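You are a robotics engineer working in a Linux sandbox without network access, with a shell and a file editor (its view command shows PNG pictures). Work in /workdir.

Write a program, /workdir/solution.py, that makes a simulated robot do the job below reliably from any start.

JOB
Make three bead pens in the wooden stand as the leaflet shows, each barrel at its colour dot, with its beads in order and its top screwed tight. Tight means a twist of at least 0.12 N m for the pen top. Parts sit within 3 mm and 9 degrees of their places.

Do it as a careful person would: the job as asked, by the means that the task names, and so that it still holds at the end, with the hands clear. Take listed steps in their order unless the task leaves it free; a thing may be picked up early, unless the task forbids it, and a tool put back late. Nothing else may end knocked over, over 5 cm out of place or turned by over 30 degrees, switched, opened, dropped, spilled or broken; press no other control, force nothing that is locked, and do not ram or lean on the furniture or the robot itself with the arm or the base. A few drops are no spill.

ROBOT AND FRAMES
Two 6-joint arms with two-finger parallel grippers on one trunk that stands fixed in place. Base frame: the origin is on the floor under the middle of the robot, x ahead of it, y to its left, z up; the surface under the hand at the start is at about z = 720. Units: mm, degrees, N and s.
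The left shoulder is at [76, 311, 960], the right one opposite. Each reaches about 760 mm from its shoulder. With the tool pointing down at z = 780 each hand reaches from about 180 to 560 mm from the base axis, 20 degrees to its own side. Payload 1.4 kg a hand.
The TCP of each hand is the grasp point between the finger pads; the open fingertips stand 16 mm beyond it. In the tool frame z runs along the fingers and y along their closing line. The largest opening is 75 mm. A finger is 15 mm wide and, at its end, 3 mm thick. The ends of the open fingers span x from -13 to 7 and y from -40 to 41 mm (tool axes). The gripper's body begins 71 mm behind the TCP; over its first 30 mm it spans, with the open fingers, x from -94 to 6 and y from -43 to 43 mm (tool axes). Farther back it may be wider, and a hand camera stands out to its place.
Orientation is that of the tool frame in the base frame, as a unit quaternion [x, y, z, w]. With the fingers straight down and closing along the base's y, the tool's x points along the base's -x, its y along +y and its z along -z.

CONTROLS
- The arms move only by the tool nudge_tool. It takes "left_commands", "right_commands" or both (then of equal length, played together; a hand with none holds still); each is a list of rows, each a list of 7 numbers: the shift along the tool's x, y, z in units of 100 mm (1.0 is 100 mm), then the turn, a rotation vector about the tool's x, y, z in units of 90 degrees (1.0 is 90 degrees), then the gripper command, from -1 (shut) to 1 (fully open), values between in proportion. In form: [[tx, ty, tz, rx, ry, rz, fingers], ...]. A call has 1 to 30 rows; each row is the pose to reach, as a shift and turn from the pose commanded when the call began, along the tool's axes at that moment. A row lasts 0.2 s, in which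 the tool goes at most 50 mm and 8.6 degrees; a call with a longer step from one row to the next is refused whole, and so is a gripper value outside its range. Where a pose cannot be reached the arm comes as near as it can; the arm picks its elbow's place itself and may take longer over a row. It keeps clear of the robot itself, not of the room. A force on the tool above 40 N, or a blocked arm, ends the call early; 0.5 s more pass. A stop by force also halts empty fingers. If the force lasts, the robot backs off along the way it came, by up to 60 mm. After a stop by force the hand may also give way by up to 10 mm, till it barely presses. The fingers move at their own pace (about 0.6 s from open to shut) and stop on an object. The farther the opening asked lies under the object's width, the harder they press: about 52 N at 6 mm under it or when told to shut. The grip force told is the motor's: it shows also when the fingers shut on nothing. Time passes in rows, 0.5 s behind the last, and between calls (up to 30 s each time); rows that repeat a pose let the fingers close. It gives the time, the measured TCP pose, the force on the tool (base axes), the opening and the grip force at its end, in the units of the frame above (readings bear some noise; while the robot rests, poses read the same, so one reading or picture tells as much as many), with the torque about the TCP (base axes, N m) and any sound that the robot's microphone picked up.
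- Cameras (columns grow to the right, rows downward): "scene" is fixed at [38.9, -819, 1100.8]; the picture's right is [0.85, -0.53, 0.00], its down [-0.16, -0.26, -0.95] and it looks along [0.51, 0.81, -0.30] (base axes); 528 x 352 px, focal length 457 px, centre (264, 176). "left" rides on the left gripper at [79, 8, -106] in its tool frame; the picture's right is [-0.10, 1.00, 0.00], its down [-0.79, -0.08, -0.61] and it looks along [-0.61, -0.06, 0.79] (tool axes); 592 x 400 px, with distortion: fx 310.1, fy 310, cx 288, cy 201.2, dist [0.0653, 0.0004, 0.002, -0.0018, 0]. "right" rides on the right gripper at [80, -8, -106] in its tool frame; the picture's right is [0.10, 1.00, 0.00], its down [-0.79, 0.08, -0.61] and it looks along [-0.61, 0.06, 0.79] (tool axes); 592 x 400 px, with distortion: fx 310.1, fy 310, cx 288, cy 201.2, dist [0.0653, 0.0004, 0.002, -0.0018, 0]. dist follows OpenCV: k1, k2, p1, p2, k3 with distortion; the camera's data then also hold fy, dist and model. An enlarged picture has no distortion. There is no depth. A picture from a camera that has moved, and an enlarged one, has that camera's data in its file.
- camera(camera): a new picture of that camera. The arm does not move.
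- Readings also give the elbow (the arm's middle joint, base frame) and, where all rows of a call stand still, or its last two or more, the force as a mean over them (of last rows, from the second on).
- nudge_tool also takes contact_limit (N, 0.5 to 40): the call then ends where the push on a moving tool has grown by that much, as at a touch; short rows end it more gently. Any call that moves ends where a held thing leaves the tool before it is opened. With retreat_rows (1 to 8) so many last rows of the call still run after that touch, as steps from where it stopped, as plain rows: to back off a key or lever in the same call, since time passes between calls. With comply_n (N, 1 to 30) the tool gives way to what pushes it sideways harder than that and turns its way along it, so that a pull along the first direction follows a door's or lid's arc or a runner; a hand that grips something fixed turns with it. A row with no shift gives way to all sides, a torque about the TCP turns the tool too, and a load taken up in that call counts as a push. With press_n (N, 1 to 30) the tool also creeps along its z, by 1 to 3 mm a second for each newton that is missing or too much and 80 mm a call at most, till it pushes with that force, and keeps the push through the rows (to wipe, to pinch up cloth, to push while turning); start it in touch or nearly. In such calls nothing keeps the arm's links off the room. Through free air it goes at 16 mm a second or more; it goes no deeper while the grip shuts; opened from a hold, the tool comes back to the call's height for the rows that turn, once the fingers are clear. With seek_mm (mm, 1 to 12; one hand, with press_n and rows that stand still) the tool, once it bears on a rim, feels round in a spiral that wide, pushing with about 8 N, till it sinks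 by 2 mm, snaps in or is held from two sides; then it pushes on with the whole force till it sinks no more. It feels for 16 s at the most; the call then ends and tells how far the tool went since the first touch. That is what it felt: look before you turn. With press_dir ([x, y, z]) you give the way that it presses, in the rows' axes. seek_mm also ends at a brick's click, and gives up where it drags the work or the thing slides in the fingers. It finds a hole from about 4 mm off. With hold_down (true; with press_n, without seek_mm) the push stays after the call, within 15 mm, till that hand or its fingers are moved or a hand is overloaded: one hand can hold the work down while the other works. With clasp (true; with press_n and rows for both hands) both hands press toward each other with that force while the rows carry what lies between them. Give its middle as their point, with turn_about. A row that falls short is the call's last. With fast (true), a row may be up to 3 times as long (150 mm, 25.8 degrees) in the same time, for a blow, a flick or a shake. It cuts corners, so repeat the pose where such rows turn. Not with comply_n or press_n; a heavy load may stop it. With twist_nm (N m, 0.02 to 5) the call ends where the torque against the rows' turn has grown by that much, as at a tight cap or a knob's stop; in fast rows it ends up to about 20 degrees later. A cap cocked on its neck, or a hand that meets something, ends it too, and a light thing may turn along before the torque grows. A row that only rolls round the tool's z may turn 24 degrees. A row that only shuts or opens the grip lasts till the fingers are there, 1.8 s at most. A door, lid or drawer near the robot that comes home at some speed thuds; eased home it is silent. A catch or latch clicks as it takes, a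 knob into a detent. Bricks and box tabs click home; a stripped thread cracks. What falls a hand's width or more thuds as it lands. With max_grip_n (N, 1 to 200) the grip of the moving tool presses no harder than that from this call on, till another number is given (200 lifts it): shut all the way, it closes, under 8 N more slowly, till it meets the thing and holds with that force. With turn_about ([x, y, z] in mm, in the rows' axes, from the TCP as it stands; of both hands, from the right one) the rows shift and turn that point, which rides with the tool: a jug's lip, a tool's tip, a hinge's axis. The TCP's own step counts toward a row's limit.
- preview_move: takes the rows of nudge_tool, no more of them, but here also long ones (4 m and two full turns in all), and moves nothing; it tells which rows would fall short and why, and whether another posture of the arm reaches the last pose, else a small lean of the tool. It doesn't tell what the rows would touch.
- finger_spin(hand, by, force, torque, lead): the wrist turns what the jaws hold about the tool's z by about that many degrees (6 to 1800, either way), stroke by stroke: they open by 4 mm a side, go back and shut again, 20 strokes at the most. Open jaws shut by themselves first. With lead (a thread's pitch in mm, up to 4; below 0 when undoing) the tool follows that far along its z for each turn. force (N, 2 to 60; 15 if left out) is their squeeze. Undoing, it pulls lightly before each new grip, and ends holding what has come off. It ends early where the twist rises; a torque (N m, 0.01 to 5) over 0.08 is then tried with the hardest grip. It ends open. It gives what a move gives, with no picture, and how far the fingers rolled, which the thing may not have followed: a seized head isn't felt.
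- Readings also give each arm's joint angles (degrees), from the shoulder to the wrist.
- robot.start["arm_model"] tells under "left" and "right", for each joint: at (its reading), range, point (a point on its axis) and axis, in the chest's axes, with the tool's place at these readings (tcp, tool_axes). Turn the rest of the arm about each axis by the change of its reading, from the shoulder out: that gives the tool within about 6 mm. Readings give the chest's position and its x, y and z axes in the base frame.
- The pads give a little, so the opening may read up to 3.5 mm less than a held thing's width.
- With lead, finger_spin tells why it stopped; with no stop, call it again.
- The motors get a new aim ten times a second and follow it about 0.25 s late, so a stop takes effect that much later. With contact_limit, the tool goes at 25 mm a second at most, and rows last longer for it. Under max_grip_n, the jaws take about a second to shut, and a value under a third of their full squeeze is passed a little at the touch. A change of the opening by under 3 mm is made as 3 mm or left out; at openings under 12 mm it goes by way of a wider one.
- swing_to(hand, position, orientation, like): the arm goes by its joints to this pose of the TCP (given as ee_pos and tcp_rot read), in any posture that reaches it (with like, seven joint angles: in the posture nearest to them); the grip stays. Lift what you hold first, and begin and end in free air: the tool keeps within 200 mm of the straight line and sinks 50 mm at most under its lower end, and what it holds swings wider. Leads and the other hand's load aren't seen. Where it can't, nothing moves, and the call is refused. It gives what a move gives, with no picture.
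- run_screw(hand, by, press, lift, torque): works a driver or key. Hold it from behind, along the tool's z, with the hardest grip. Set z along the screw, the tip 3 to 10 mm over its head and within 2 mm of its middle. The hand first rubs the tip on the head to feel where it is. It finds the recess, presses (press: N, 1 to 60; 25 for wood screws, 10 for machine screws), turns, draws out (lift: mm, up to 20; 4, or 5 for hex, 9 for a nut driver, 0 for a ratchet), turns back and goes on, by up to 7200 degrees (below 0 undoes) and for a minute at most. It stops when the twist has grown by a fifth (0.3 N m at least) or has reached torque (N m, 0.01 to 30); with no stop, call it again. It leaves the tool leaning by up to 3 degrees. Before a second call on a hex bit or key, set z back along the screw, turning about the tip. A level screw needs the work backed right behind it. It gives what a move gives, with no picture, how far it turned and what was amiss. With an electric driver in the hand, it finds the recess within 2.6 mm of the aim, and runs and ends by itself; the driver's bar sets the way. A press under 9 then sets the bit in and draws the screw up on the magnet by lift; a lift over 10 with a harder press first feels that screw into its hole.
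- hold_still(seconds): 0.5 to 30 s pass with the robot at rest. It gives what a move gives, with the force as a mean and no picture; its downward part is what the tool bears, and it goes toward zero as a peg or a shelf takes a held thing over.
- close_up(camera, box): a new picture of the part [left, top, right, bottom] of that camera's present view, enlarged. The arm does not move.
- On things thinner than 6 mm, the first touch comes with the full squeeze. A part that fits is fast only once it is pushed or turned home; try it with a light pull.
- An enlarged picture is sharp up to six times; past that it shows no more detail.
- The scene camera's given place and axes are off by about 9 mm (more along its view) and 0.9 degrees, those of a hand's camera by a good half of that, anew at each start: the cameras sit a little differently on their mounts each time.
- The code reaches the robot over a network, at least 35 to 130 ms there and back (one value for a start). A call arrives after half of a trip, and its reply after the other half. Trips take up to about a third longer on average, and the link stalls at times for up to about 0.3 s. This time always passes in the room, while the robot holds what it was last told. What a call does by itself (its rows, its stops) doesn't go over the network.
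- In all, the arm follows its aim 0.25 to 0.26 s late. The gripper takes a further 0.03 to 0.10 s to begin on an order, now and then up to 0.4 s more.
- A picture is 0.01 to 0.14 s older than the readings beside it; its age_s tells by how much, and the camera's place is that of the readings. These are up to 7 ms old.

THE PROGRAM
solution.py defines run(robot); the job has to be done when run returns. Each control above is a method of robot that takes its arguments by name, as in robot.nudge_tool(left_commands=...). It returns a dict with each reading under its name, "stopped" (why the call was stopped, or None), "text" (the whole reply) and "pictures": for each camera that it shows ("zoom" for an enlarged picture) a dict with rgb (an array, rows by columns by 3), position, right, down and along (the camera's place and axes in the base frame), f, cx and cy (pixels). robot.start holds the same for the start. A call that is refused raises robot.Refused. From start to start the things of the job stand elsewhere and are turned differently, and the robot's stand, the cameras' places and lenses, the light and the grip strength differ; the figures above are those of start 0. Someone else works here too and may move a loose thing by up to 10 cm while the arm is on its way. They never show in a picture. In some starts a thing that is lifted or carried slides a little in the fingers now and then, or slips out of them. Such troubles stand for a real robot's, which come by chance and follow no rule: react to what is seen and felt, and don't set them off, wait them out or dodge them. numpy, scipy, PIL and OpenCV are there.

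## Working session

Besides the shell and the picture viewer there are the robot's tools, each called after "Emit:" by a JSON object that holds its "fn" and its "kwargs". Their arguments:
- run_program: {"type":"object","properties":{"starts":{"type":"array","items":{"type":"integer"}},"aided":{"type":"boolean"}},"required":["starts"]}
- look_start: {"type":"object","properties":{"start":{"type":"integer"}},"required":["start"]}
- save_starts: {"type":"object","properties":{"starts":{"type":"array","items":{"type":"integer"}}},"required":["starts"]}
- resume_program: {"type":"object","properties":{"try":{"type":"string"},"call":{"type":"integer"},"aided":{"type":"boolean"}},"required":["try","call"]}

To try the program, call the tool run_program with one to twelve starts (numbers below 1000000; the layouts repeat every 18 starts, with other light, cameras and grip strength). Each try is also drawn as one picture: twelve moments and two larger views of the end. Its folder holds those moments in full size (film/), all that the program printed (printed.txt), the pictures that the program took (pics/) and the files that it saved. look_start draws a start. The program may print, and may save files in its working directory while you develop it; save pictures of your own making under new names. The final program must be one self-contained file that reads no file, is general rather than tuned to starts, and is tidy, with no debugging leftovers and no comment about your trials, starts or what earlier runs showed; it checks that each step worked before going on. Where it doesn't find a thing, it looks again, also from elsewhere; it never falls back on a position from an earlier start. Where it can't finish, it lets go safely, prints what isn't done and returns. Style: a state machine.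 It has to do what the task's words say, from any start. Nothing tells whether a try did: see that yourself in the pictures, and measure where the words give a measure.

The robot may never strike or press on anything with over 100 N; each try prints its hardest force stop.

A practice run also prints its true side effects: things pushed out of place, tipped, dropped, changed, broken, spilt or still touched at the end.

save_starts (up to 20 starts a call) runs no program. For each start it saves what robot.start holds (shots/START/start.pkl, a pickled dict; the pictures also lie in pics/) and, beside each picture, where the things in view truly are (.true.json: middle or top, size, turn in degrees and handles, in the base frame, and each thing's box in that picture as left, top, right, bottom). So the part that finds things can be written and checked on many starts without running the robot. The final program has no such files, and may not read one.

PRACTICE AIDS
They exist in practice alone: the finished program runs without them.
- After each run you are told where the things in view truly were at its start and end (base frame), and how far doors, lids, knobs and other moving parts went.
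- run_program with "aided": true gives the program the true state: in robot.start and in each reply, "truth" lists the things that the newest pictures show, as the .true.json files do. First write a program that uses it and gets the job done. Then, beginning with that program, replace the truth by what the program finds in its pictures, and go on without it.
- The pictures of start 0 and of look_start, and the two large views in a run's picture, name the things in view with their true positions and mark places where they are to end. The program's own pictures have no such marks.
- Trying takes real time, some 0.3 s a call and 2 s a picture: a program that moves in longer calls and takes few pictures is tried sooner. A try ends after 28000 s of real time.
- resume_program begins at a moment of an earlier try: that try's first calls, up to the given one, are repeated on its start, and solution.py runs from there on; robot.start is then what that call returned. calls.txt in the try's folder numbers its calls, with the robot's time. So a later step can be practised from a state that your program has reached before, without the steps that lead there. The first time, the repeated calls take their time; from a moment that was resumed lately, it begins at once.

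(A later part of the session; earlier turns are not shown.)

```bash
cd /workdir; cat src/20_view.py src/30_find.py
```

```text
# ---------------------------------------------------------------- pictures

class View:
    """A picture of a hand camera, placed in the room by that arm's present calibration."""

    def __init__(self, arm, q, picture):
        self.arm, self.q = arm, q
        self.rgb = np.asarray(picture["rgb"])
        self.f = picture["f"]
        self.centre = np.array([picture["cx"], picture["cy"]]) - 0.5
        self.size = np.array(self.rgb.shape[1::-1])
        self.place()

    def place(self):
        self.at, self.axes = self.arm.camera_pose(self.q)

    def project(self, points):
        local = (points - self.at) @ self.axes
        return self.centre + self.f * local[..., :2] / np.maximum(local[..., 2:], 1.0)

    def ray(self, pixels):
        flat = (np.asarray(pixels, float) - self.centre) / self.f
        return unit(np.concatenate([flat, np.ones_like(flat[..., :1])], -1) @ self.axes.T)

    def on_level(self, pixels, z):
        ray = self.ray(pixels)
        return self.at + ray * ((z - self.at[2]) / np.minimum(ray[..., 2:], -1e-3))

    def planes(self, pixel):
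        """The upright and the sloping plane through a pixel's ray, each as its normal and a point."""
        ray = self.ray(pixel)
        right = unit(np.cross(ray, UP))
        return [(right, self.at), (np.cross(right, ray), self.at)]

    def scale(self, point):
        """Pixels per mm at a point."""
        return self.f / np.maximum((point - self.at) @ self.axes[:, 2], 1.0)

    def shows(self, points, margin=0.0):
        """Whether points lie in the picture, with a margin in mm."""
        pixels, border = self.project(points), margin * self.scale(points)[..., None]
        return np.all((pixels >= border) & (pixels <= self.size - 1 - border), axis=-1)

    def warp(self, corner, across, down, shape):
        """The picture on a flat grid of the room, in units of the mat's colour."""
        lens = np.array([[self.f, 0, self.centre[0]], [0, self.f, self.centre[1]], [0, 0, 1]])
        grid = lens @ self.axes.T @ np.c_[across, down, corner - self.at]
        middle = corner + across * shape[0] / 2 + down * shape[1] / 2
        shrink = self.scale(middle) * np.linalg.norm(across)
        rgb = self.rgb.astype(np.float32)
        if shrink > 1.3:
            rgb = cv2.GaussianBlur(rgb, (0, 0), 0.4 * shrink)
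        flat = cv2.warpPerspective(rgb, grid, tuple(int(n) for n in shape),
                                   flags=cv2.INTER_LINEAR | cv2.WARP_INVERSE_MAP, borderMode=cv2.BORDER_REPLICATE)
        return flat / np.float32(self.arm.white)


class Plan:
    """A view laid onto a level plane of the room."""

    def __init__(self, view, z, detail, bounds=BENCH):
        self.view, self.detail = view, detail
        corners = view.on_level(np.array([[0, 0], [1, 0], [0, 1], [1, 1]]) * (view.size - 1), z)[:, :2]
        low, high = np.clip(corners.min(0), *bounds), np.clip(corners.max(0), *bounds)
        self.corner = np.r_[low, z]
        shape = np.maximum((high - low) * detail, 8)
        self.image = view.warp(self.corner, np.array([1, 0, 0]) / detail, np.array([0, 1, 0]) / detail, shape)

    def points(self, columns, rows):
        return self.corner + np.stack([columns, rows, np.zeros_like(rows)], -1) / self.detail

    def peaks(self, score, least, apart, margin):
        """The places of the score's peaks, the highest first."""
        size = 2 * int(apart * self.detail) + 1
        rows, columns = np.nonzero((score > least) & (score >= cv2.dilate(score, np.ones((size, size)))))
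        order = np.argsort(-score[rows, columns])
        points = self.points(columns[order], rows[order])
        return points[self.view.shows(points, margin)]


class Patch:
    """The part of a view round a point, seen square on, upright and at a fixed scale.

    Places in it are given in mm to the right of and above that point.
    """

    def __init__(self, view, point, half=(20.0, 20.0), detail=4.0):
        self.view, self.point, self.detail = view, point, detail
        self.distance = np.linalg.norm(point - view.at)
        self.along = (point - view.at) / self.distance
        self.right = unit(np.cross(self.along, UP))
        self.up = np.cross(self.right, self.along)
        self.middle = np.rint(np.array(half) * detail)
        self.image = view.warp(self.room(self.middle * [-1, 1] / detail), self.right / detail,
                               -self.up / detail, 2 * self.middle + 1)

    def room(self, places):
        return self.point + places[..., :1] * self.right + places[..., 1:] * self.up

    def flat(self, points):
        out = points - self.view.at
        return np.stack([out @ self.right, out @ self.up], -1) * (self.distance / (out @ self.along))[..., None]

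    def pixel(self, places):
        return self.view.project(self.room(places))

    def sample(self, places, image=None):
        image = self.image if image is None else image
        grid = np.float32(self.middle + places * [1, -1] * self.detail).reshape(1, -1, 2)
        values = cv2.remap(image, grid, None, cv2.INTER_LINEAR, borderMode=cv2.BORDER_REPLICATE)
        return values.reshape(places.shape[:-1] + image.shape[2:])

    def blurred(self, mm):
        return cv2.GaussianBlur(self.image, (0, 0), mm * self.detail)

    def shifted(self, image, places, reach):
        """For each place the square of the image round it."""
        span = int(reach * self.detail)
        padded = np.pad(image, [(span, span)] * 2 + [(0, 0)] * (image.ndim - 2), mode="edge")
        at = np.clip(np.rint(self.middle + places * [1, -1] * self.detail), 0, 2 * self.middle).astype(int)
        return np.array([padded[row:row + 2 * span + 1, column:column + 2 * span + 1] for column, row in at])

    def summit(self, score):
        """The shift at which a square of scores is highest, and that score."""
        at, best = summit(score)
        return (at - len(score) // 2) * [1, -1] / self.detail, best

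    @cached_property
    def slopes(self):
        """The structure tensor of the colours (right-right, right-up, up-up)."""
        down, across = np.gradient(self.blurred(1 / self.detail) * self.detail, axis=(0, 1))
        return np.stack([(across * across).mean(-1), -(across * down).mean(-1), (down * down).mean(-1)], -1)

    def hide(self, outline, margin=0.8):
        """Leaves the edges in and next to an outline out of all matching."""
        mask = np.zeros(self.image.shape[:2], np.uint8)
        corners = np.int32(np.rint(self.middle + outline * [1, -1] * self.detail))
        cv2.fillPoly(mask, [corners], 1)
        cv2.polylines(mask, [corners], True, 1, int(2 * margin * self.detail))
        self.slopes[mask > 0] = 0

    def edges(self, places, normals, reach, faint=0.04):
        """For each place and each shift, how clear an edge with that place's normal shows there."""
        xx, xy, yy = np.moveaxis(self.shifted(self.slopes, places, reach), -1, 0)
        nx, ny = np.float32(normals).T[:, :, None, None]
        square = nx * nx * xx + 2 * nx * ny * xy + ny * ny * yy
        strength = np.sqrt(xx + yy)
        return np.clip(3 * square / (xx + yy + 1e-9) - 2, 0, 1) * strength / (strength + faint)

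    def match(self, places, normals, reach):
        """The shift at which an outline lies best on the edges, and the share of it that does."""
        return self.summit(self.edges(places, normals, reach).mean(0))


def summit(score):
    """Column and row of the highest score, between the pixels, and that score."""
    row, column = np.unravel_index(score.argmax(), score.shape)
    near = np.pad(score, 1, mode="reflect")[row:row + 3, column:column + 3]
    fine = [(a - c) / min(2 * (a - 2 * b + c), -1e-9) for a, b, c in (near[1], near[:, 1])]
    return np.array([column, row]) + fine, score[row, column]


def moved(planes, shift):
    return [(normal, at + shift) for normal, at in planes]


def meeting(planes, guess, leeway=(8.0, 8.0, 8.0)):
    """The point that lies best on the planes, and near the guess where they leave it free."""
    normals = np.array([normal for normal, _ in planes])
    misses = np.array([normal @ (at - guess) for normal, at in planes])
    return guess + np.linalg.solve(normals.T @ normals + np.diag((0.3 / np.array(leeway)) ** 2), normals.T @ misses)


def rim(places, count=56):
    """Evenly spaced points on the convex outline of places, and their outward normals."""
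    hull = cv2.convexHull(np.float32(places))[:, 0].astype(float)
    hull = np.vstack([hull, hull[:1]])
    run = np.r_[0, np.cumsum(np.linalg.norm(np.diff(hull, axis=0), axis=1))]

    def walk(lead):
        stops = (np.arange(count) + lead) % count * run[-1] / count
        return np.c_[np.interp(stops, run, hull[:, 0]), np.interp(stops, run, hull[:, 1])]

    return walk(0), unit(walk(0.4) - walk(-0.4)) @ np.array([[0, -1], [1, 0]])

# ---------------------------------------------------------------- finding things in a view

@dataclass
class Seen:
    """A thing in a view: anchor is the point of it that shows at pixel."""
    kind: str
    view: View
    pixel: np.ndarray
    anchor: np.ndarray
    score: float
    axis: np.ndarray = None


def mat_colour(views):
    pixels = np.vstack([view.rgb[::4, ::4].reshape(-1, 3) for view in views]).astype(float)
    plain = (pixels.min(1) > 0.72 * pixels.max(1)) & (pixels.max(1) > 70)
    return np.median(pixels[plain], 0)


def colour_gap(colours, reference):
    """How unlike two colours are, with little weight on their brightness."""
    gap = np.log(colours + 0.15) - np.log(np.asarray(reference) + 0.15)
    shade = gap.mean(-1, keepdims=True)
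    return np.linalg.norm(gap - 0.72 * shade, axis=-1)


def likeness(colours, reference, haze=0.15):
    """1 where the hue and depth of a colour are the reference's, 0 for greys and other hues."""
    tint, wanted = (np.log(c + haze) - np.log(c + haze).mean(-1, keepdims=True)
                    for c in (colours, np.float32(reference)))
    share = tint @ wanted / (wanted @ wanted)
    stray = np.linalg.norm(tint - share[..., None] * wanted, axis=-1) / np.linalg.norm(wanted)
    return np.clip(share - 0.8 * stray, 0, 0.7) / 0.7


def dark_spots(view, z, radius, least):
    """Places on a level where a dark disc of this radius has a brighter ring all round it."""
    plan = Plan(view, z, 4 / radius)
    light = np.log(cv2.GaussianBlur(plan.image.max(-1), (0, 0), 1.5) + 0.06)
    ring = np.zeros((15, 15), np.uint8)
    cv2.circle(ring, (7, 7), 7, 1)
    return plan.peaks(cv2.erode(light, ring) - light, least, 2 * radius, 1.8 * radius)


def lumps(view):
    """Places on the mat where something small and compact shows."""
    plan = Plan(view, MAT_Z + 7, 1.5)
    down, across = np.gradient(cv2.GaussianBlur(plan.image, (0, 0), 0.8), axis=(0, 1))
    xx, xy, yy = (cv2.GaussianBlur((a * b).mean(-1), (0, 0), 7) for a, b in
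                  ((across, across), (across, down), (down, down)))
    return plan.peaks(np.sqrt(np.abs((xx + yy) / 2 - np.hypot((xx - yy) / 2, xy))), 0.008, 8, 6)


def hole_in(patch, mouth, radius, reach):
    """Where a dark upright hole near mouth shows in the patch, and how much darker than its rim it is."""
    def ring(size):
        return patch.flat(mouth + circle(size * radius, count=20))

    light = patch.blurred(radius / 8).max(-1)
    inner, outer = (patch.shifted(np.sqrt(light), ring(size), reach).mean(0) for size in (0.75, 1.3))
    shift, _ = patch.summit(outer - inner)
    dark, bright = (patch.sample(ring(size) + shift, light) + 0.06 for size in (0.5, 1.7))
    return patch.flat(mouth) + shift, np.log(np.quantile(bright, 0.1) / np.median(dark))


def fit_outline(patch, centre, shape, reach, axis=UP):
    """The shift, the score and the facing at which a part's outline fits best."""
    facings = np.arange(0, 60, 10) if shape is FACETED and abs(axis[2]) > 0.9 else [heading(axis)]
    return max((patch.match(*rim(patch.flat(centre + shape.hull(facing) @ frame(axis).T)), reach) + (facing,)
                for facing in facings), key=lambda fit: fit[1])


def body_colour(patch, place, radius):
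    return np.median(patch.sample(place + np.vstack([circle(k * radius)[:, :2] for k in (0.4, 0.6, 0.8)])), 0)


def upright_bead(view, mouth):
    """The bead whose hole shows near mouth, or None."""
    patch = Patch(view, mouth, (20, 22))
    place, depth = hole_in(patch, mouth, BORE, 1.5)
    if depth < 0.5:
        return None
    pixel, best = patch.pixel(place), None
    colour = body_colour(patch, place + patch.flat(mouth - 5 * UP), 6.5)
    for kind, (shape, reference) in KINDS.items():
        gap = colour_gap(colour, reference)
        if gap < 0.45 and shape is not CAP:
            anchor = view.on_level(pixel, MAT_Z + shape.height / 2 + shape.mouth)
            score = fit_outline(patch, anchor - shape.mouth * UP, shape, 0.75)[1] - 0.35 * gap
            if best is None or score > best.score:
                best = Seen(kind, view, pixel, anchor, score, UP)
    return best if best and best.score > 0.3 and view.shows(best.anchor - 4 * UP, 6) else None


def upright_beads(view):
    beads = (upright_bead(view, mouth) for mouth in dark_spots(view, MAT_Z + 12, BORE, 0.25)[:25])
    return [bead for bead in beads if bead]


def part_near(view, kind, centre, reach):
    """A part of this kind that lies any way up, by its outline and its colour; or None."""
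    shape, reference = KINDS[kind]
    patch = Patch(view, centre, (14 + reach, 15 + reach))
    if shape in (ROUND, FACETED):
        shift, score = patch.match(*rim(circle(7.8)[:, :2]), reach)
    else:
        shift, score, _ = fit_outline(patch, centre, shape, reach)
    if score < 0.25 or colour_gap(body_colour(patch, shift, 0.4 * shape.width), reference) > 0.4:
        return None
    if shape is CAP:
        light = patch.sample(shift + np.vstack([circle(r)[:, :2] for r in (1.5, 3, 4.5)])).mean(-1)
        if light.std() < 0.12 * light.mean():
            return None
        fits = [fit_outline(patch, centre, CAP, reach, lying)[:2] for lying in level(np.arange(0, 180, 15))]
        shift, score = max(fits + [(shift, score)], key=lambda fit: fit[1])
    if score < 0.33 or not view.shows(patch.room(shift), 8):
        return None
    return Seen(kind, view, patch.pixel(shift), view.on_level(patch.pixel(shift), centre[2]), score)


def likely_places(view, kind):
    """Where a view shows a blob of a kind's colour or, for the grey kinds, any lump."""
    reference = KINDS[kind][1]
    if np.ptp(reference) < 0.2:
        return lumps(view)
    plan = Plan(view, MAT_Z + 7, 1.0)
    like = likeness(plan.image, reference)
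    return plan.peaks(cv2.GaussianBlur(like, (0, 0), 3) - cv2.GaussianBlur(like, (0, 0), 12), 0.25, 8, 6)


def resting_axis(sightings, shape):
    """The axis of a part in close views, toward its upper or closed end, and how well its outline then fits."""
    slopes = {ROUND: (35, 46, 57, 68, 79, 90), FACETED: (51, 90)}.get(shape, (90,))
    axes = [UP, -UP] + [turn(UP, yaw) @ turn((0, 1, 0), slope) @ UP for slope in slopes for yaw in range(0, 360, 10)]
    outlines, holes = np.zeros((2, len(axes)))
    for seen in sightings:
        patch = Patch(seen.view, seen.anchor, detail=6.0)
        light = patch.blurred(0.25).max(-1) + 0.06
        for k, axis in enumerate(axes):
            shift, score, _ = fit_outline(patch, seen.anchor, shape, 1.5, axis)
            outlines[k] += score / len(sightings)
            for end in (-1,) if shape is CAP else (-1, 1):
                rings = (seen.anchor + circle(size * BORE, end * shape.mouth) @ frame(axis).T for size in (0.5, 1.6))
                inner, outer = (patch.sample(patch.flat(ring) + shift, light) for ring in rings)
                hole = np.clip(np.log(np.quantile(outer, 0.2) / np.median(inner)), 0, 0.8) - 0.2
                holes[k] += hole * np.clip(-3 * end * axis @ patch.along - 0.5, 0, 1) / len(sightings)
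    best = np.argmax(outlines + holes / (1 if shape is ROUND else 3))
    dbg('  axis', np.round(axes[best], 2).tolist(), outlines[best], holes[best], outlines[:2])
    return axes[best] if shape is CAP or axes[best][2] > -0.5 else UP, outlines[best]


def likest(colour, kinds, most):
    """The kind that has this colour, or None."""
    gap, kind = min((colour_gap(colour, KINDS[kind][1]), kind) for kind in kinds)
    return kind if gap < most else None


def sockets(view):
    """The holes of the stand, each named after the colour of its dot."""
    found = []
    for mouth in dark_spots(view, STAND_TOP_Z - 1, SOCKET_RADIUS, 0.6)[:8]:
        patch = Patch(view, mouth, (30, 45))
        place, depth = hole_in(patch, mouth, SOCKET_RADIUS, 2.5)
        wood = patch.sample(place + patch.flat(mouth + circle(13.0)))
        if depth < 0.7 or np.quantile(colour_gap(wood, (1.0, 0.72, 0.42)), 0.8) > 0.3:
            continue
        pixel = patch.pixel(place)
        anchor = view.on_level(pixel, STAND_TOP_Z - 1)
        dot = anchor + DOT_FROM_SOCKET + np.linspace(-14, 14, 15)[:, None] * UP
        colours = patch.sample(patch.flat(dot))
        colour = np.median(colours[np.argsort(colours[:, 2] / colours.sum(1))[-5:]], 0)
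        kind = likest(colour * 0.9 / colour.max(), LEAFLET, 0.5)
        if kind and view.shows(dot[7], 5):
            found.append(Seen(kind + " socket", view, pixel, anchor, depth))
    return found


def barrel_near(view, kind, end, reach, axis=-UP, leans=(0,)):
    """The end of a barrel's coloured part, which runs from there along axis; or None."""
    patch = Patch(view, end, (36 + reach, 36 + reach) if len(leans) > 1 else (12 + reach, 34 + reach))
    like, best = likeness(patch.blurred(0.2), KINDS[kind][1], 0.05), (0.25, None, None)
    for lean in leans:
        way = turn(patch.along, lean) @ axis
        side = unit(np.cross(patch.along, way))
        arc = np.radians(np.linspace(-55, 55, 10))[:, None]
        outward = np.vstack([np.repeat([side, -side], 12, 0), np.sin(arc) * side + np.cos(arc) * np.cross(side, way)
                             * -np.sign(np.cross(side, way) @ patch.along)])
        lengths = np.r_[np.tile(np.linspace(2, 32, 12), 2), np.zeros(10)]
        places = patch.flat(end + BARREL_RADIUS * outward + lengths[:, None] * way)
        normals = unit(patch.flat(end + np.vstack([outward[:24], np.tile(-way, (10, 1))])))
        inner, outer = (patch.shifted(like, places + k * normals, reach) for k in (-0.9, 0.9))
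        shift, step = patch.summit((inner - outer).mean(0))
        body = patch.sample(patch.flat(end + np.arange(8, 32, 3)[:, None] * way) + shift, like)
        if step > best[0] and np.median(body) > 0.5:
            best = step, patch.pixel(shift), way
    step, pixel, way = best
    if way is None or not view.shows(end, 8):
        return None
    return Seen(kind + " barrel", view, pixel, view.on_level(pixel, end[2]), step, way)


def barrels_near(view, neck):
    """The upright barrels that have their necks level with this one and within 150 mm of it."""
    plan = Plan(view, neck[2], 1.0, neck[:2] + [[-150], [150]])
    levels = [view.warp(plan.corner - down * UP, *np.eye(3)[:2], plan.image.shape[1::-1])
              for down in (-12, 6, 14, 22, 30, 38)]
    found = []
    for kind in LEAFLET:
        like = [likeness(image, KINDS[kind][1]) for image in levels]
        score = cv2.GaussianBlur(np.min(like[1:], 0) - like[0], (0, 0), 1.5)
        barrels = [barrel_near(view, kind, point, 8) for point in plan.peaks(score, 0.3, 20, 8)[:3]]
        found += sorted(filter(None, barrels), key=lambda seen: seen.score)[-1:]
    return found


def fingertip(view, side, width):
    """One fingertip against a light ground; its anchor is in the tool's frame."""
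    detail = 6
    tip = FINGERTIP * [1, side, 1] + [0, side * width / 2, 0]
    p, rot = view.arm.true_pose(view.q)
    corner, outward, back = p + rot @ (tip + [0, -20 * side, 26]), side * rot[:, 1] / detail, -rot[:, 2] / detail
    light = view.warp(corner, outward, back, (40 * detail, 52 * detail)).max(-1)
    ground = cv2.dilate(cv2.GaussianBlur(light, (0, 0), 2), np.ones((15, 15)))
    dark = np.clip((0.85 - light / np.maximum(ground, 0.5)) / 0.55, 0, 1)
    _, labels = cv2.connectedComponents(np.uint8(dark > 0.5))
    dark *= cv2.dilate(np.uint8(np.isin(labels, labels[-1]) & (labels > 0)), np.ones((7, 7)))
    y, z = np.meshgrid(np.arange(-30, 31) / detail, np.arange(-24, 31) / detail)
    wedge = np.clip(0.5 + 2.5 * np.minimum.reduce([z, 1.4 + 0.28 * z - y, 1.4 + 0.12 * z + y]), 0, 1)
    misfit = cv2.matchTemplate(dark, np.float32(wedge), cv2.TM_SQDIFF) / wedge.sum()
    (column, row), score = summit(-misfit)
    if score < -0.25:
        return None
    return Seen("tip", view, view.project(corner + (column + 30) * outward + (row + 24) * back), tip, 1 + score)


def rod_near(view, tip, length, reach, end=True):
    """The tip of an upright rod of which so much is bare, or None. Without its end in view only sideways."""
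    patch = Patch(view, tip, (6 + reach, length + 8), detail=7.0)
    drop, best = -patch.flat(tip - length * UP)[1], (0, None)
    for lean in np.arange(-0.06, 0.061, 0.02) if length > 12 else [0.0]:
        def sides(heights):
            places = np.array([(lean * h + side * ROD_RADIUS, h) for h in heights for side in (-1, 1)])
            return patch.edges(places, np.tile([1, 0], (len(places), 1)), reach, 0.08).reshape(len(heights), 2, -1)

        score = sides(np.linspace(-drop, -1.5, 12)).mean(0).prod(0) ** 0.5
        side = int(np.sqrt(len(score)))
        if end:
            dome = level(np.arange(30, 151, 20))[:, :2]
            cap = patch.edges(dome * [1.3, 1.5] - [0, 1.4], dome, reach, 0.08).mean(0).ravel()
            score = 0.7 * score + 0.3 * cap - 0.25 * sides(np.linspace(0.6, 2.4, 4)).mean((0, 1))
        else:
            score = score - np.repeat(np.abs(np.arange(side) - side // 2), side)
        shift, score = patch.summit(score.reshape(side, side))
        best = max(best, (score, shift), key=lambda fit: fit[0])
    return Seen("rod", view, patch.pixel(best[1]), tip, best[0]) if best[0] > 0.3 else None


def fingers_near(patch, p, rot, width, reach):
    """The shift and score at which the other hand's fingers fit best, and the nearer one's outline there."""
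    skin = finger_points(width)
    skin = skin[skin[:, 2] > -15]
    near = np.sign((patch.view.at - p) @ rot[:, 1])
    rims = [rim(patch.flat(p + skin[skin[:, 1] * side > 0] @ rot.T), 120) for side in (near, -near)]
    places, normals = [], []
    for side, (outline, outward), (other, _) in zip((near, -near), rims, rims[::-1]):
        free = np.array([cv2.pointPolygonTest(np.float32(other), tuple(place), True) < -1 for place in outline])
        free &= np.linalg.norm(outline - patch.flat(p + rot @ [0, side * width / 2, 16]), axis=1) < 17
        places, normals = places + list(outline[free]), normals + list(outward[free])
    places, normals = np.array(places), np.array(normals)
    light = np.log(patch.blurred(0.2).max(-1) + 0.1)
    inner, outer, deep = (patch.shifted(light, places + k * normals, reach) for k in (-0.45, 0.45, -2))
    shift, score = patch.summit((np.tanh(outer - inner) * np.clip(-2 * deep - 0.4, 0, 1)).mean(0))
    return shift, score, rims[0][0] + shift


def outline_near(patch, centre, shape, axis, weight):
    """The shift and score of a part's outline, where a shift counts against it by a 2 x 2 weight."""
    reach, fits = 10, []
    right, up = np.meshgrid(*(sense * np.linspace(-reach, reach, 2 * int(reach * patch.detail) + 1) for sense in (1, -1)))
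    unlikely = 0.015 * (weight[0, 0] * right ** 2 + 2 * weight[0, 1] * right * up + weight[1, 1] * up ** 2)
    for facing in np.arange(0, 60, 10) if shape is FACETED else [0]:
        outline = rim(patch.flat(centre + shape.hull(facing) @ frame(axis).T))
        fits.append(patch.summit(patch.edges(*outline, reach).mean(0) - unlikely))
    return max(fits, key=lambda fit: fit[1])
```

```bash
cd /workdir; cat src/40_calibrate.py src/50_room.py src/55_grips.py
```

```text
# ---------------------------------------------------------------- calibration

@dataclass(eq=False)
class Mark:
    """A point that stands still in the room, at a height known to within leeway."""
    at: np.ndarray
    leeway: float
    z: float = field(init=False)

    def __post_init__(self):
        self.at, self.z = np.array(self.at), self.at[2]


class Calibration:
    """Fits the errors of both arms and the places of marks to all that the cameras saw."""

    def __init__(self, arms):
        self.arms = arms
        self.sightings = []
        self.spans = []

    def add(self, seen, mark=None, noise=0.4):
        """Notes a sighting of a mark or, without one, of a point of the camera's own hand."""
        view = seen.view
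        slope = (seen.pixel - view.centre) / view.f
        self.sightings.append((view.arm, view.q, slope, mark, seen.anchor, noise))

    def solve(self, rounds=4):
        marks = list(dict.fromkeys(s[3] for s in self.sightings if s[3] is not None))
        count = len(Arm.USUAL_ERRORS)
        first = count * len(self.arms)
        prior = np.r_[np.tile(Arm.USUAL_ERRORS, len(self.arms)), np.ravel([(*m.at[:2], m.z) for m in marks])]
        spread = np.r_[np.tile(Arm.ERROR_SPREAD, len(self.arms)), np.ravel([(100, 100, m.leeway) for m in marks])]
        x = np.r_[np.ravel([arm.errors for arm in self.arms]), np.ravel([m.at for m in marks])]
        for _ in range(rounds):
            firmness = 1 / (spread ** 2 + (prior - x) ** 2 / 6)
            normal, pull = np.diag(firmness), (prior - x) * firmness
            self.misses = []
            for k, arm in enumerate(self.arms):
                own = [s for s in self.sightings if s[0] is arm]
                if own:
                    columns = np.array([first + 3 * marks.index(s[3]) if s[3] else -1 for s in own])
                    miss, jac = self.linearise(arm, own, x, slice(k * count, (k + 1) * count), columns)
                    weight = np.repeat(1 / (1 + (miss ** 2).sum(1) / 4), 2)
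                    normal += jac.T @ (jac * weight[:, None])
                    pull -= jac.T @ (miss.ravel() * weight)
                    self.misses.append(miss)
            for a, b, length in self.spans:
                i, j = (first + 3 * marks.index(mark) for mark in (a, b))
                between, row = x[j:j + 3] - x[i:i + 3], np.zeros(len(x))
                row[i:i + 3], row[j:j + 3] = -unit(between), unit(between)
                normal += np.outer(row, row) / 0.1 ** 2
                pull += row * (length - np.linalg.norm(between)) / 0.1 ** 2
            x = x + np.linalg.solve(normal, pull)
        for k, arm in enumerate(self.arms):
            arm.errors = x[k * count:(k + 1) * count]
        for mark, at in zip(marks, x[first:].reshape(-1, 3)):
            mark.at = at

    @staticmethod
    def linearise(arm, sightings, x, errors, columns):
        """The misses of one arm's sightings, in units of their noise, and how they change with x."""
        _, q, slopes, _, anchors, noise = (np.array(column) for column in zip(*sightings))
        fixed = columns >= 0
        spots = x[columns[:, None] + np.arange(3)]

        def misses(values, shift=0.0):
            p, rot = arm.true_pose(q, values)
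            at, axes = arm.camera_pose(q, values)
            points = np.where(fixed[:, None], spots + shift, p + np.einsum("nij,nj->ni", rot, anchors))
            local = np.einsum("ni,nij->nj", points - at, axes)
            return (local[:, :2] - slopes * local[:, 2:]) / (noise * np.sqrt(1 + (slopes ** 2).sum(1)))[:, None]

        miss = misses(x[errors])
        jac = np.zeros(miss.shape + x.shape)
        for k, step in enumerate(np.eye(len(x[errors])) * 1e-3):
            jac[:, :, errors.start + k] = (misses(x[errors] + step) - miss) * 1e3
        for k, step in enumerate(np.eye(3)):
            jac[fixed, :, columns[fixed] + k] = (misses(x[errors], step) - miss)[fixed]
        return miss, jac.reshape(-1, len(x))

# ---------------------------------------------------------------- the room and ways through it

@dataclass(eq=False)
class Part:
    """A loose bead, top or barrel. Its mark lies rise above its middle; axis is None while unknown."""
    kind: str
    mark: Mark
    rise: float = 0.0
    axis: np.ndarray = None
    facing: float = 0.0
    barrel: bool = False

    @property
    def centre(self):
        return self.mark.at - self.rise * UP

    @property
    def shape(self):
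        return KINDS[self.kind][0]

    @property
    def upright(self):
        return self.axis is not None and self.axis[2] > 0.98

    @property
    def rest(self):
        """How far its middle is above what it lies on."""
        if self.axis is None:
            return self.shape.height / 2
        return -(self.shape.hull(self.facing) @ frame(self.axis).T)[:, 2].min()

    def suits(self, yaw):
        """Whether a hand with this heading would close squarely on it."""
        return self.shape is not FACETED or not self.upright or abs(wrap(yaw - self.facing - 30, 60)) < 13


@dataclass(eq=False)
class Pen:
    """A place in the stand and what has been built there."""
    colour: str
    socket: Mark
    seated: bool = False
    layers: int = 0
    turned: float = 0.0
    tight: bool = False

    @property
    def neck(self):
        return self.socket.at * [1, 1, 0] + (SOCKET_FLOOR_Z + BARREL_LENGTH - COLLAR) * UP

    @property
    def tip(self):
        return self.neck + (COLLAR + ROD_LENGTH) * UP

    @property
    def waist(self):
        return self.socket.at * [1, 1, 0] + HOLD_Z * UP

    @property
    def crown(self):
        """The middle of its top."""
        return self.filled(4) + (CAP.height / 2 + 0.5) * UP

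    @property
    def beads(self):
        return LEAFLET[self.colour][:min(self.layers, 4)]

    def filled(self, count):
        """The point of the rod up to which its first beads reach."""
        return self.neck + (COLLAR + sum(KINDS[kind][0].height for kind in LEAFLET[self.colour][:count])) * UP


def finger_points(opening):
    """Points on the skin of both fingers, in the tool's frame."""
    return np.array([(x, side * (opening / 2 + y), z) for z, front, thickness in FINGER
                     for x in np.linspace(FINGERTIP[0], front, 3 + int(-front / 14))
                     for side in (-1, 1) for y in (0, thickness / 2, thickness)])


def hand_balls():
    """Balls (x, y, z, radius) that fill the gripper's body, its motor and its camera."""
    body = [(x, y, -86, 17) for x in (-8, -32, -56, -80) for y in (-28, 0, 28)]
    motor = [(-44, 0, z, 33) for z in (-120, -140, -160)]
    bracket = [(x, 0, -141 + x / 14, 8) for x in (0, 15, 30, 45, 60)]
    camera = [(x, y, z, 8) for x, z in ((86, -114), (94, -124), (75, -122), (83, -133)) for y in (-13, 0, 13)]
    return np.array(body + motor + bracket + camera, float)


def body(arm, q, opening, load=()):
    """Centres and radii of balls that stand for an arm at joint angles q, with what it carries."""
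    p, rot, axes, joints = arm.chain.links(q)
    fingers = finger_points(opening)
    balls = np.vstack([np.c_[fingers, np.zeros(len(fingers))], hand_balls(), *load])
    share = np.linspace(0, 1, 9)[:, None]
    forearm = joints[..., 2:3, :] * (1 - share) + joints[..., 3:4, :] * share
    wrist = joints[..., 4:5, :] + np.array([[-22], [0], [22]]) * axes[..., 4:5, :]
    link = (wrist[..., :1, :] + joints[..., 3:4, :]) / 2
    centres = np.concatenate([p[..., None, :] + balls[:, :3] @ rot.swapaxes(-1, -2), forearm, link, wrist], -2)
    return centres, np.r_[balls[:, 3], np.full(9, 47.0), np.full(4, 40.0)]


def apart(still, moving):
    """The gap between each ball of the moving body and the still one."""
    (their_centres, their_radii), (centres, radii) = still, moving
    return np.min([cKDTree(their_centres[their_radii == r]).query(centres, distance_upper_bound=150)[0] - r
                   for r in np.unique(their_radii)], 0) - radii


def box_distance(points, low, high):
    out = np.maximum(low - points, points - high)
    return np.linalg.norm(np.maximum(out, 0), axis=-1) + np.minimum(out.max(-1), 0)


class Room:
    """What is known to stand where, and which poses and paths keep clear of it."""

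    def __init__(self, arms):
        self.arms = arms
        self.pens, self.parts, self.barrels, self.tried = [], [], [], []
        self.origin, self.axes = np.array([520.0, 0.0, 0.0]), np.eye(3)

    def other(self, arm):
        return self.arms[arm is self.arms[0]]

    def align(self):
        """Takes the board's place from the sockets."""
        at = np.array(sorted((pen.socket.at for pen in self.pens), key=lambda p: p[1]))
        self.origin, self.axes = at.mean(0) * [1, 1, 0], turn(UP, heading(at[-1] - at[0]) - 90)

    def on_board(self, points):
        return self.origin + np.asarray(points, float) @ self.axes.T

    def local(self, points):
        return (points - self.origin) @ self.axes

    def off_mat(self, points):
        """How far points are outside the mat's edge; below zero within."""
        return box_distance(self.local(points)[..., :2], *MAT[:, :2])

    def floor(self, points):
        return np.where(self.off_mat(points) < 0, MAT_Z, TABLE_Z)

    def gaps(self, points, ignore=()):
        """The distance of points from the nearest thing on the table."""
        posts = [(part.centre, 0, 9.5) for part in self.parts if part not in ignore]
        for barrel in self.barrels:
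            if barrel not in ignore:
                posts += [(barrel.mark.at - 75 * UP, 75, 5), (barrel.mark.at, COLLAR + ROD_LENGTH, 2)]
        for pen in self.pens:
            if pen.seated and pen not in ignore:
                posts += [(pen.neck - 50 * UP, 50, 5), (pen.neck + 10 * UP, 54, 9.5 if pen.layers else 2)]
        posts += [(pin, 4, 1.5) for pin in self.on_board(PINS)]
        local = self.local(points)
        gaps = box_distance(points, *PLATE)
        for low, high in FIXTURES:
            gaps = np.minimum(gaps, box_distance(local, low, high))
        for foot, height, radius in posts:
            gaps = np.minimum(gaps, box_distance(points, foot, foot + height * UP) - radius)
        return gaps

    def clearance(self, arm, q, opening, ignore=(), load=(), hands_gap=20.0):
        """How far an arm at q keeps from everything; fingertips count as 6 mm off the mat when on it.

        The robot keeps clear of itself by its readings, so these count for the plate and the other arm.
        """
        centres, radii = body(arm, q + arm.bend(q), opening, load)
        local = self.local(centres)
        floor = np.minimum(box_distance(local, *MAT), box_distance(local, *TABLE)) + 6 * (radii == 0)
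        as_read, other = body(arm, q, opening, load), self.other(arm)
        gaps = np.minimum.reduce([self.gaps(centres, ignore), floor, box_distance(as_read[0], *PLATE) - PLATE_MARGIN])
        if np.isfinite(hands_gap):
            gaps = np.minimum(gaps, apart(body(other, other.q, other.width), as_read) + radii - hands_gap)
        return (gaps - radii).min(-1)

    @staticmethod
    def postures(arm, p, rot):
        """Joint angles for tool poses, and a cost that is endless out of reach and grows near limits."""
        q, miss = arm.joints_for(p, rot)
        limits = arm.chain.limits + np.outer(np.arange(6) == 2, [16, -18])
        room = np.minimum(q - limits[:, 0], limits[:, 1] - q).min(-1)
        return q, np.where((miss < 0.5) & (room > 4), np.maximum(1 - room / 24, 0) ** 2 * 3, np.inf)

    def way_to(self, arm, p, yaw, tilt, ignore=(), load=(), hands_gap=20.0):
        """A joint path to a pose: the lowest that keeps clear, or else the one that keeps clearest."""
        here, axes = arm.pose()
        ends = [(here, *yaw_and_tilt(axes)), (p, yaw, tilt)]
        best = None
        for height, back in [(0, 0)] + list(itertools.product((810, 870, 930, 980), (0, 50, 110))):
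            stops = []
            for at, its_yaw, its_tilt in ends:
                if at[2] < height - 10:
                    top = at * [1, 1, 0] + height * UP - back * unit((at - arm.chain.base) * [1, 1, 0])
                    stops.append((top, its_yaw, its_tilt))
            if height and not stops:
                continue
            path, miss = arm.route(stops + ends[1:])
            if miss.max() > 1 or path[:, 2].max() > 160:
                continue
            whole = np.vstack([arm.q, path])
            gaps = self.clearance(arm, whole, max(arm.width, arm.opening), ignore, load, hands_gap)
            steps = np.linalg.norm(np.diff(arm.chain.pose(whole)[0], axis=0), axis=1)
            gone = np.r_[0, np.cumsum(steps)]
            need = np.minimum(28, np.minimum(gaps[0] + 0.2 * gone, gaps[-1] + 0.2 * (gone[-1] - gone)) - 4)
            spare = (gaps - need).min()
            if spare >= 0:
                return path
            if gaps[1:-1].min(initial=99) > 4 and (best is None or spare > best[0]):
                best = spare, path
        if best is None:
            raise Trouble("no clear way for the %s arm" % arm.side)
        return best[1]

    def viewpoints(self, arm, target, yaw, tilt, distance, ignore=(), sway=(40, 20, 70)):
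        """Tool poses (position, yaw, tilt) that show the target, those nearest to the wish first."""
        steps = np.array(list(itertools.product(*(np.linspace(-1, 1, n) for n in (9, 7, 5)))))
        yaws, tilts, distances = (steps * sway + [yaw, tilt, distance]).T
        rot = attitude(yaws, tilts)
        eye = target - distances[:, None] * (rot @ arm.mount_axes @ unit(np.array([0, -0.33, 1])))
        p = eye - rot @ arm.mount_at
        q, cost = self.postures(arm, p, rot)
        cost = cost + (steps ** 2) @ [3, 1.5, 1]
        if any(isinstance(thing, Pen) for thing in ignore):
            cost[np.abs(unit((eye - target) * [1, 1, 0]) @ self.axes[:, 0]) < 0.24] += 4
        for k in np.argsort(cost)[:np.isfinite(cost).sum()]:
            sight = target + np.linspace(25, distances[k], 40)[:, None] * unit(eye[k] - target)
            if self.gaps(sight, ignore).min() > 4 and self.clearance(arm, q[k], arm.opening) > 25:
                yield p[k], yaws[k], tilts[k]

# ---------------------------------------------------------------- choosing how to hold things

# The cost of putting a part down once more on its way.
DETOUR = 25.0


@dataclass
class Grip:
    """A way to take a part: the tool's pose on it, and the tilt and heading at which it is let go."""
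    arm: Arm
    p: np.ndarray
    yaw: float
    tilt: float
    cost: float
    last_tilt: float = 0.0
    last_yaw: float = 0.0
    direct: bool = True

    @property
    def rot(self):
        return attitude(self.yaw, self.tilt)


def jaws_for(shape):
    return shape.width + 10


def pinch_points(rise, tilts):
    """For each tilt the point between the pads, rise above their lowest corner, that is safest to aim at."""
    sin, cos = np.sin(np.radians(tilts)), np.cos(np.radians(tilts))
    inset = np.minimum(1.5 + (rise - 1.5 * (sin + cos)) / (2 * np.maximum(sin, 0.01)), 6.0)
    depth = (rise - (inset - TIP_WIDTH * (sin < 0)) * sin) / cos
    return HEEL - np.stack([inset, 0 * inset, depth], -1)


def pinch_poses(room, part, yaws, tilts):
    """Where the TCP goes to pinch a part low down, and how deep in the pads the part then sits."""
    rot, shifts = attitude(yaws, tilts), np.array([0, -3, -6, 3, 6])[:, None]
    p = part.centre - (rot @ pinch_points(part.rest, tilts)[..., None])[..., 0] + shifts[..., None] * level(yaws)
    tips = p[..., None, :] + finger_points(jaws_for(part.shape))[:58] @ rot.swapaxes(-1, -2)
    p[..., 2] += np.maximum((np.where(room.off_mat(tips) < 2, MAT_Z, TABLE_Z) - tips[..., 2]).max(-1), 0)
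    inset, _, depth = np.moveaxis(HEEL - np.einsum("kni,nij->knj", part.centre - p, rot), -1, 0)
    depth = np.minimum.reduce([depth, inset, (TIP_WIDTH - inset + depth) / np.sqrt(2)])
    best = (np.minimum(depth, 4) - 0.2 * np.abs(shifts)).argmax(0), np.arange(len(yaws))
    return p[best], depth[best] + 2.5 * (part.shape is CAP and part.upright)


def grips(room, arm, part, tilts, yaws=None):
    """The ways in which an arm can take a part, with their costs."""
    azimuth = heading(part.centre - arm.chain.base)
    if yaws is None and part.shape is FACETED:
        yaws = (part.facing + 30 + np.add.outer(np.arange(0, 360, 60), [-7, 0, 7])).ravel()
    elif yaws is None:
        yaws = azimuth + np.arange(-110, 111, 10)
    yaws, tilts = (grid.ravel() for grid in np.meshgrid(yaws, tilts))
    p, depth = pinch_poses(room, part, yaws, tilts)
    q, cost = room.postures(arm, np.array([p, p + 45 * UP]), attitude(yaws, tilts))
    cost = cost.mean(0) + (wrap(yaws - azimuth) / 50) ** 2 + np.where(depth > 1, np.maximum(3.2 - depth, 0) * 4, np.inf)
    for old in room.tried:
        unlike = np.linalg.norm(np.c_[p - old.p, wrap(yaws - old.yaw), 1.5 * (tilts - old.tilt)], axis=1) / 25
        cost += 12 * (old.arm is arm) * np.exp(-unlike ** 2)
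    usable = np.flatnonzero(np.isfinite(cost))
    if len(usable) == 0:
        return []
    gaps = room.clearance(arm, q[:, usable], jaws_for(part.shape), [part], hands_gap=-np.inf).min(0)
    return [Grip(arm, p[k], yaws[k], tilts[k], cost[k] + max(6 - gap, 0) ** 2 / 3, tilts[k])
            for k, gap in zip(usable, gaps) if gap > 0]


def stretch(q):
    """A cost for postures in which the arm is too straight to be moved finely."""
    return (np.maximum(STRETCHED - q[..., 2], 0) / 12) ** 2


def threading_yaws(room, arm, pen, tilts):
    """For each tilt the best heading of an arm at a pen's rod, and its cost."""
    swings = np.arange(-40, 41, 10)
    yaws = heading(pen.tip - arm.chain.base) + swings
    rot = attitude(*np.meshgrid(yaws, tilts))
    p = pen.tip + np.array([35, -8])[:, None, None, None] * UP - rot @ [2, 0, 12]
    q, cost = room.postures(arm, p, rot)
    cost = cost.max(0) + stretch(q[1]) + ((swings + 10 * arm.sign) / 25) ** 2
    return {tilt: (yaws[row.argmin()], row.min()) for tilt, row in zip(tilts, cost)}


def best_grip(room, part, pen):
    """The best way to take an upright part and bring it to a pen with the same hand, or None."""
    tilts, found = np.arange(0, 46, 5), []
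    for arm in room.arms:
        at_rod = threading_yaws(room, arm, pen, tilts)
        for grip in grips(room, arm, part, tilts):
            grip.cost += at_rod[grip.tilt][1] + ((grip.tilt - 20) / 20) ** 2
            found.append(grip)
    return min((grip for grip in found if np.isfinite(grip.cost)), key=lambda grip: grip.cost, default=None)


def moving_grip(room, part):
    """The best way to take a part that is to be put down elsewhere and, if it can be, stood up; or None."""
    found, tilts = [], np.arange(-35, 51, 5)
    if part.axis[2] < -0.9:
        ways = [(None, 70.0)]
    elif part.upright:
        ways = [(None, 0.0)]
    else:
        ends = [part.axis] if part.shape is CAP else [part.axis, -part.axis]
        ways = [([heading(sense * end)], sense * np.degrees(np.arccos(end[2]))) for end in ends for sense in (1, -1)]
    for arm, (yaws, slope) in itertools.product(room.arms, ways):
        for grip in grips(room, arm, part, tilts, yaws):
            grip.last_tilt, grip.direct = np.clip(grip.tilt + slope, -25, 50), False
            short = abs(grip.tilt + slope - grip.last_tilt) / (24 if part.shape is CAP else 16)
            if short > 1:
                grip.last_tilt, grip.cost = grip.tilt, grip.cost + 40
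            else:
                grip.cost += 5 * short ** 2
            grip.cost += DETOUR + ((grip.tilt - 15) / 30) ** 2 + ((grip.last_tilt - 15) / 25) ** 2
            found.append(grip)
    return min(found, key=lambda grip: grip.cost, default=None)


def plan_grip(room, part, pen):
    """How to take a bead or top: straight to a pen if that goes well, or else to move it first; or None."""
    grip = part.upright and best_grip(room, part, pen)
    return grip if grip and grip.cost < DETOUR else moving_grip(room, part)


def free_spot(room, held, pen):
    """A place on the mat and a heading for putting a held part down, from where it can best go on to a pen."""
    arm, found = held.arm, []
    spots = room.on_board([(x, y, MAT_Z) for x in range(-135, 96, 23) for y in range(-180, 391, 30)])
    spots = spots[room.gaps(spots + 7 * UP) > 24]
    swings = np.arange(-90, 91, 15)
    yaws = heading(spots - arm.chain.base)[:, None] + swings
    rot = attitude(yaws, held.grip.last_tilt)
    p = spots[:, None] + 8 * UP - rot @ held.centre
    q, cost = room.postures(arm, np.array([p, p + 45 * UP]), rot)
    cost = cost.sum(0) + stretch(q[0]) + np.linalg.norm(spots - pen.socket.at, axis=1)[:, None] / 100 + (swings / 60) ** 2
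    while np.isfinite(cost).any() and len(found) < 20:
        row, column = at = np.unravel_index(cost.argmin(), cost.shape)
        if room.clearance(arm, q[0][at], 30, hands_gap=-np.inf) > 4.5:
            axis = rot[at] @ held.axis
            stands = axis[2] > 0.85 or (axis[2] < -0.85 and held.part.shape is not CAP)
            grip = plan_grip(room, Part(held.part.kind, Mark(spots[row] + 7 * UP, 1), 0, UP if stands else axis), pen)
            found.append((cost[at] + (grip.cost if grip else 200), spots[row], yaws[at]))
            if grip and grip.cost < 4:
                break
            cost[np.outer(np.linalg.norm(spots - spots[row], axis=1) < 70, np.abs(swings - swings[column]) < 35)] = np.inf
        cost[at] = np.inf
    if not found:
        raise Trouble("no place to put the %s part down" % held.part.kind)
    dbg('  spots', len(found), min(f[0] for f in found))
    return min(found, key=lambda choice: choice[0])[1:]


def barrel_grip(room, barrel, pen):
    """The best way to take an upright barrel under its neck and bring it to its socket, or None."""
    found, tilts = [], np.arange(35, 61, 5)
    for arm in room.arms:
        ends = []
        for neck, rise in ((barrel.mark.at, 0), (pen.neck, 15)):
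            p, swings = neck - (BARREL_GRIP - rise) * UP, np.arange(-40, 41, 10)
            yaws = heading(p - arm.chain.base) + swings
            q, cost = room.postures(arm, np.array([p, p + 45 * UP])[:, None, None], attitude(*np.meshgrid(yaws, tilts)))
            gaps = room.clearance(arm, q[0], 32, [barrel], hands_gap=-np.inf)
            ends.append((yaws, cost.sum(0) + stretch(q[0]) + np.maximum(14 - gaps, 0) + (swings / 25) ** 2))
        for row, tilt in enumerate(tilts):
            cost = sum(cost[row].min() for _, cost in ends) + abs(tilt - 48) / 10
            yaw, last_yaw = (yaws[cost[row].argmin()] for yaws, cost in ends)
            found.append(Grip(arm, barrel.mark.at - BARREL_GRIP * UP, yaw, tilt, cost, tilt, last_yaw))
    return min((grip for grip in found if np.isfinite(grip.cost)), key=lambda grip: grip.cost, default=None)


@dataclass
class Stance:
    """How one hand holds a barrel still while the other turns the top from one heading to another."""
    holder: Arm
    yaw: float
    turner: Arm
    tilt: float
    first: float
    last: float

    @property
    def point(self):
        return pinch_points(TURN_RISE, self.tilt)


def stances(room, pen):
    """The ways to screw a pen's top, the best first."""
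    found = []
    for holder in room.arms:
        turner = room.other(holder)
        yaws = -holder.sign * np.arange(-30, 101, 10.0)
        rot = attitude(yaws, HOLD_TILT)
        q, cost = room.postures(holder, pen.waist - rot @ HOLD_POINT, rot)
        gaps = room.clearance(holder, q, 24, [pen], hands_gap=-np.inf)
        cost = cost + stretch(q) + np.where(gaps > 3, np.maximum(8 - gaps, 0), np.inf)
        sweep, tilts = np.arange(-130, 131, 10.0), np.arange(0, 61, 5.0)
        rot = attitude(*np.meshgrid(sweep, tilts))
        reach = (rot @ pinch_points(TURN_RISE, tilts)[:, None, :, None])[..., 0]
        turning, strain = room.postures(turner, pen.crown - reach, rot)
        strain += stretch(turning) + np.maximum(14 - room.clearance(turner, turning, 22, [pen], hands_gap=-np.inf), 0)
        usable = strain < 12
        for k in np.flatnonzero(np.isfinite(cost)):
            gaps = np.full(strain.shape, -np.inf)
            gaps[usable] = apart(body(holder, q[k], 10), body(turner, turning[usable], 22)).min(-1)
            costs = strain + (np.maximum(12 - gaps, 0) / 3) ** 2 + cost[k] + tilts[:, None] / 30
            for count in range(4, 11):
                total = np.lib.stride_tricks.sliding_window_view(costs, count, 1).max(-1) - 4 * np.log((count - 1) / 9)
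                row, column = np.unravel_index(total.argmin(), total.shape)
                found.append((total[row, column], Stance(holder, yaws[k], turner, tilts[row],
                                                         sweep[column + count - 1], sweep[column])))
    dbg('merit', min(m for m, _ in found))
    return [stance for total, stance in sorted(found, key=lambda pair: pair[0]) if total < 30]
```

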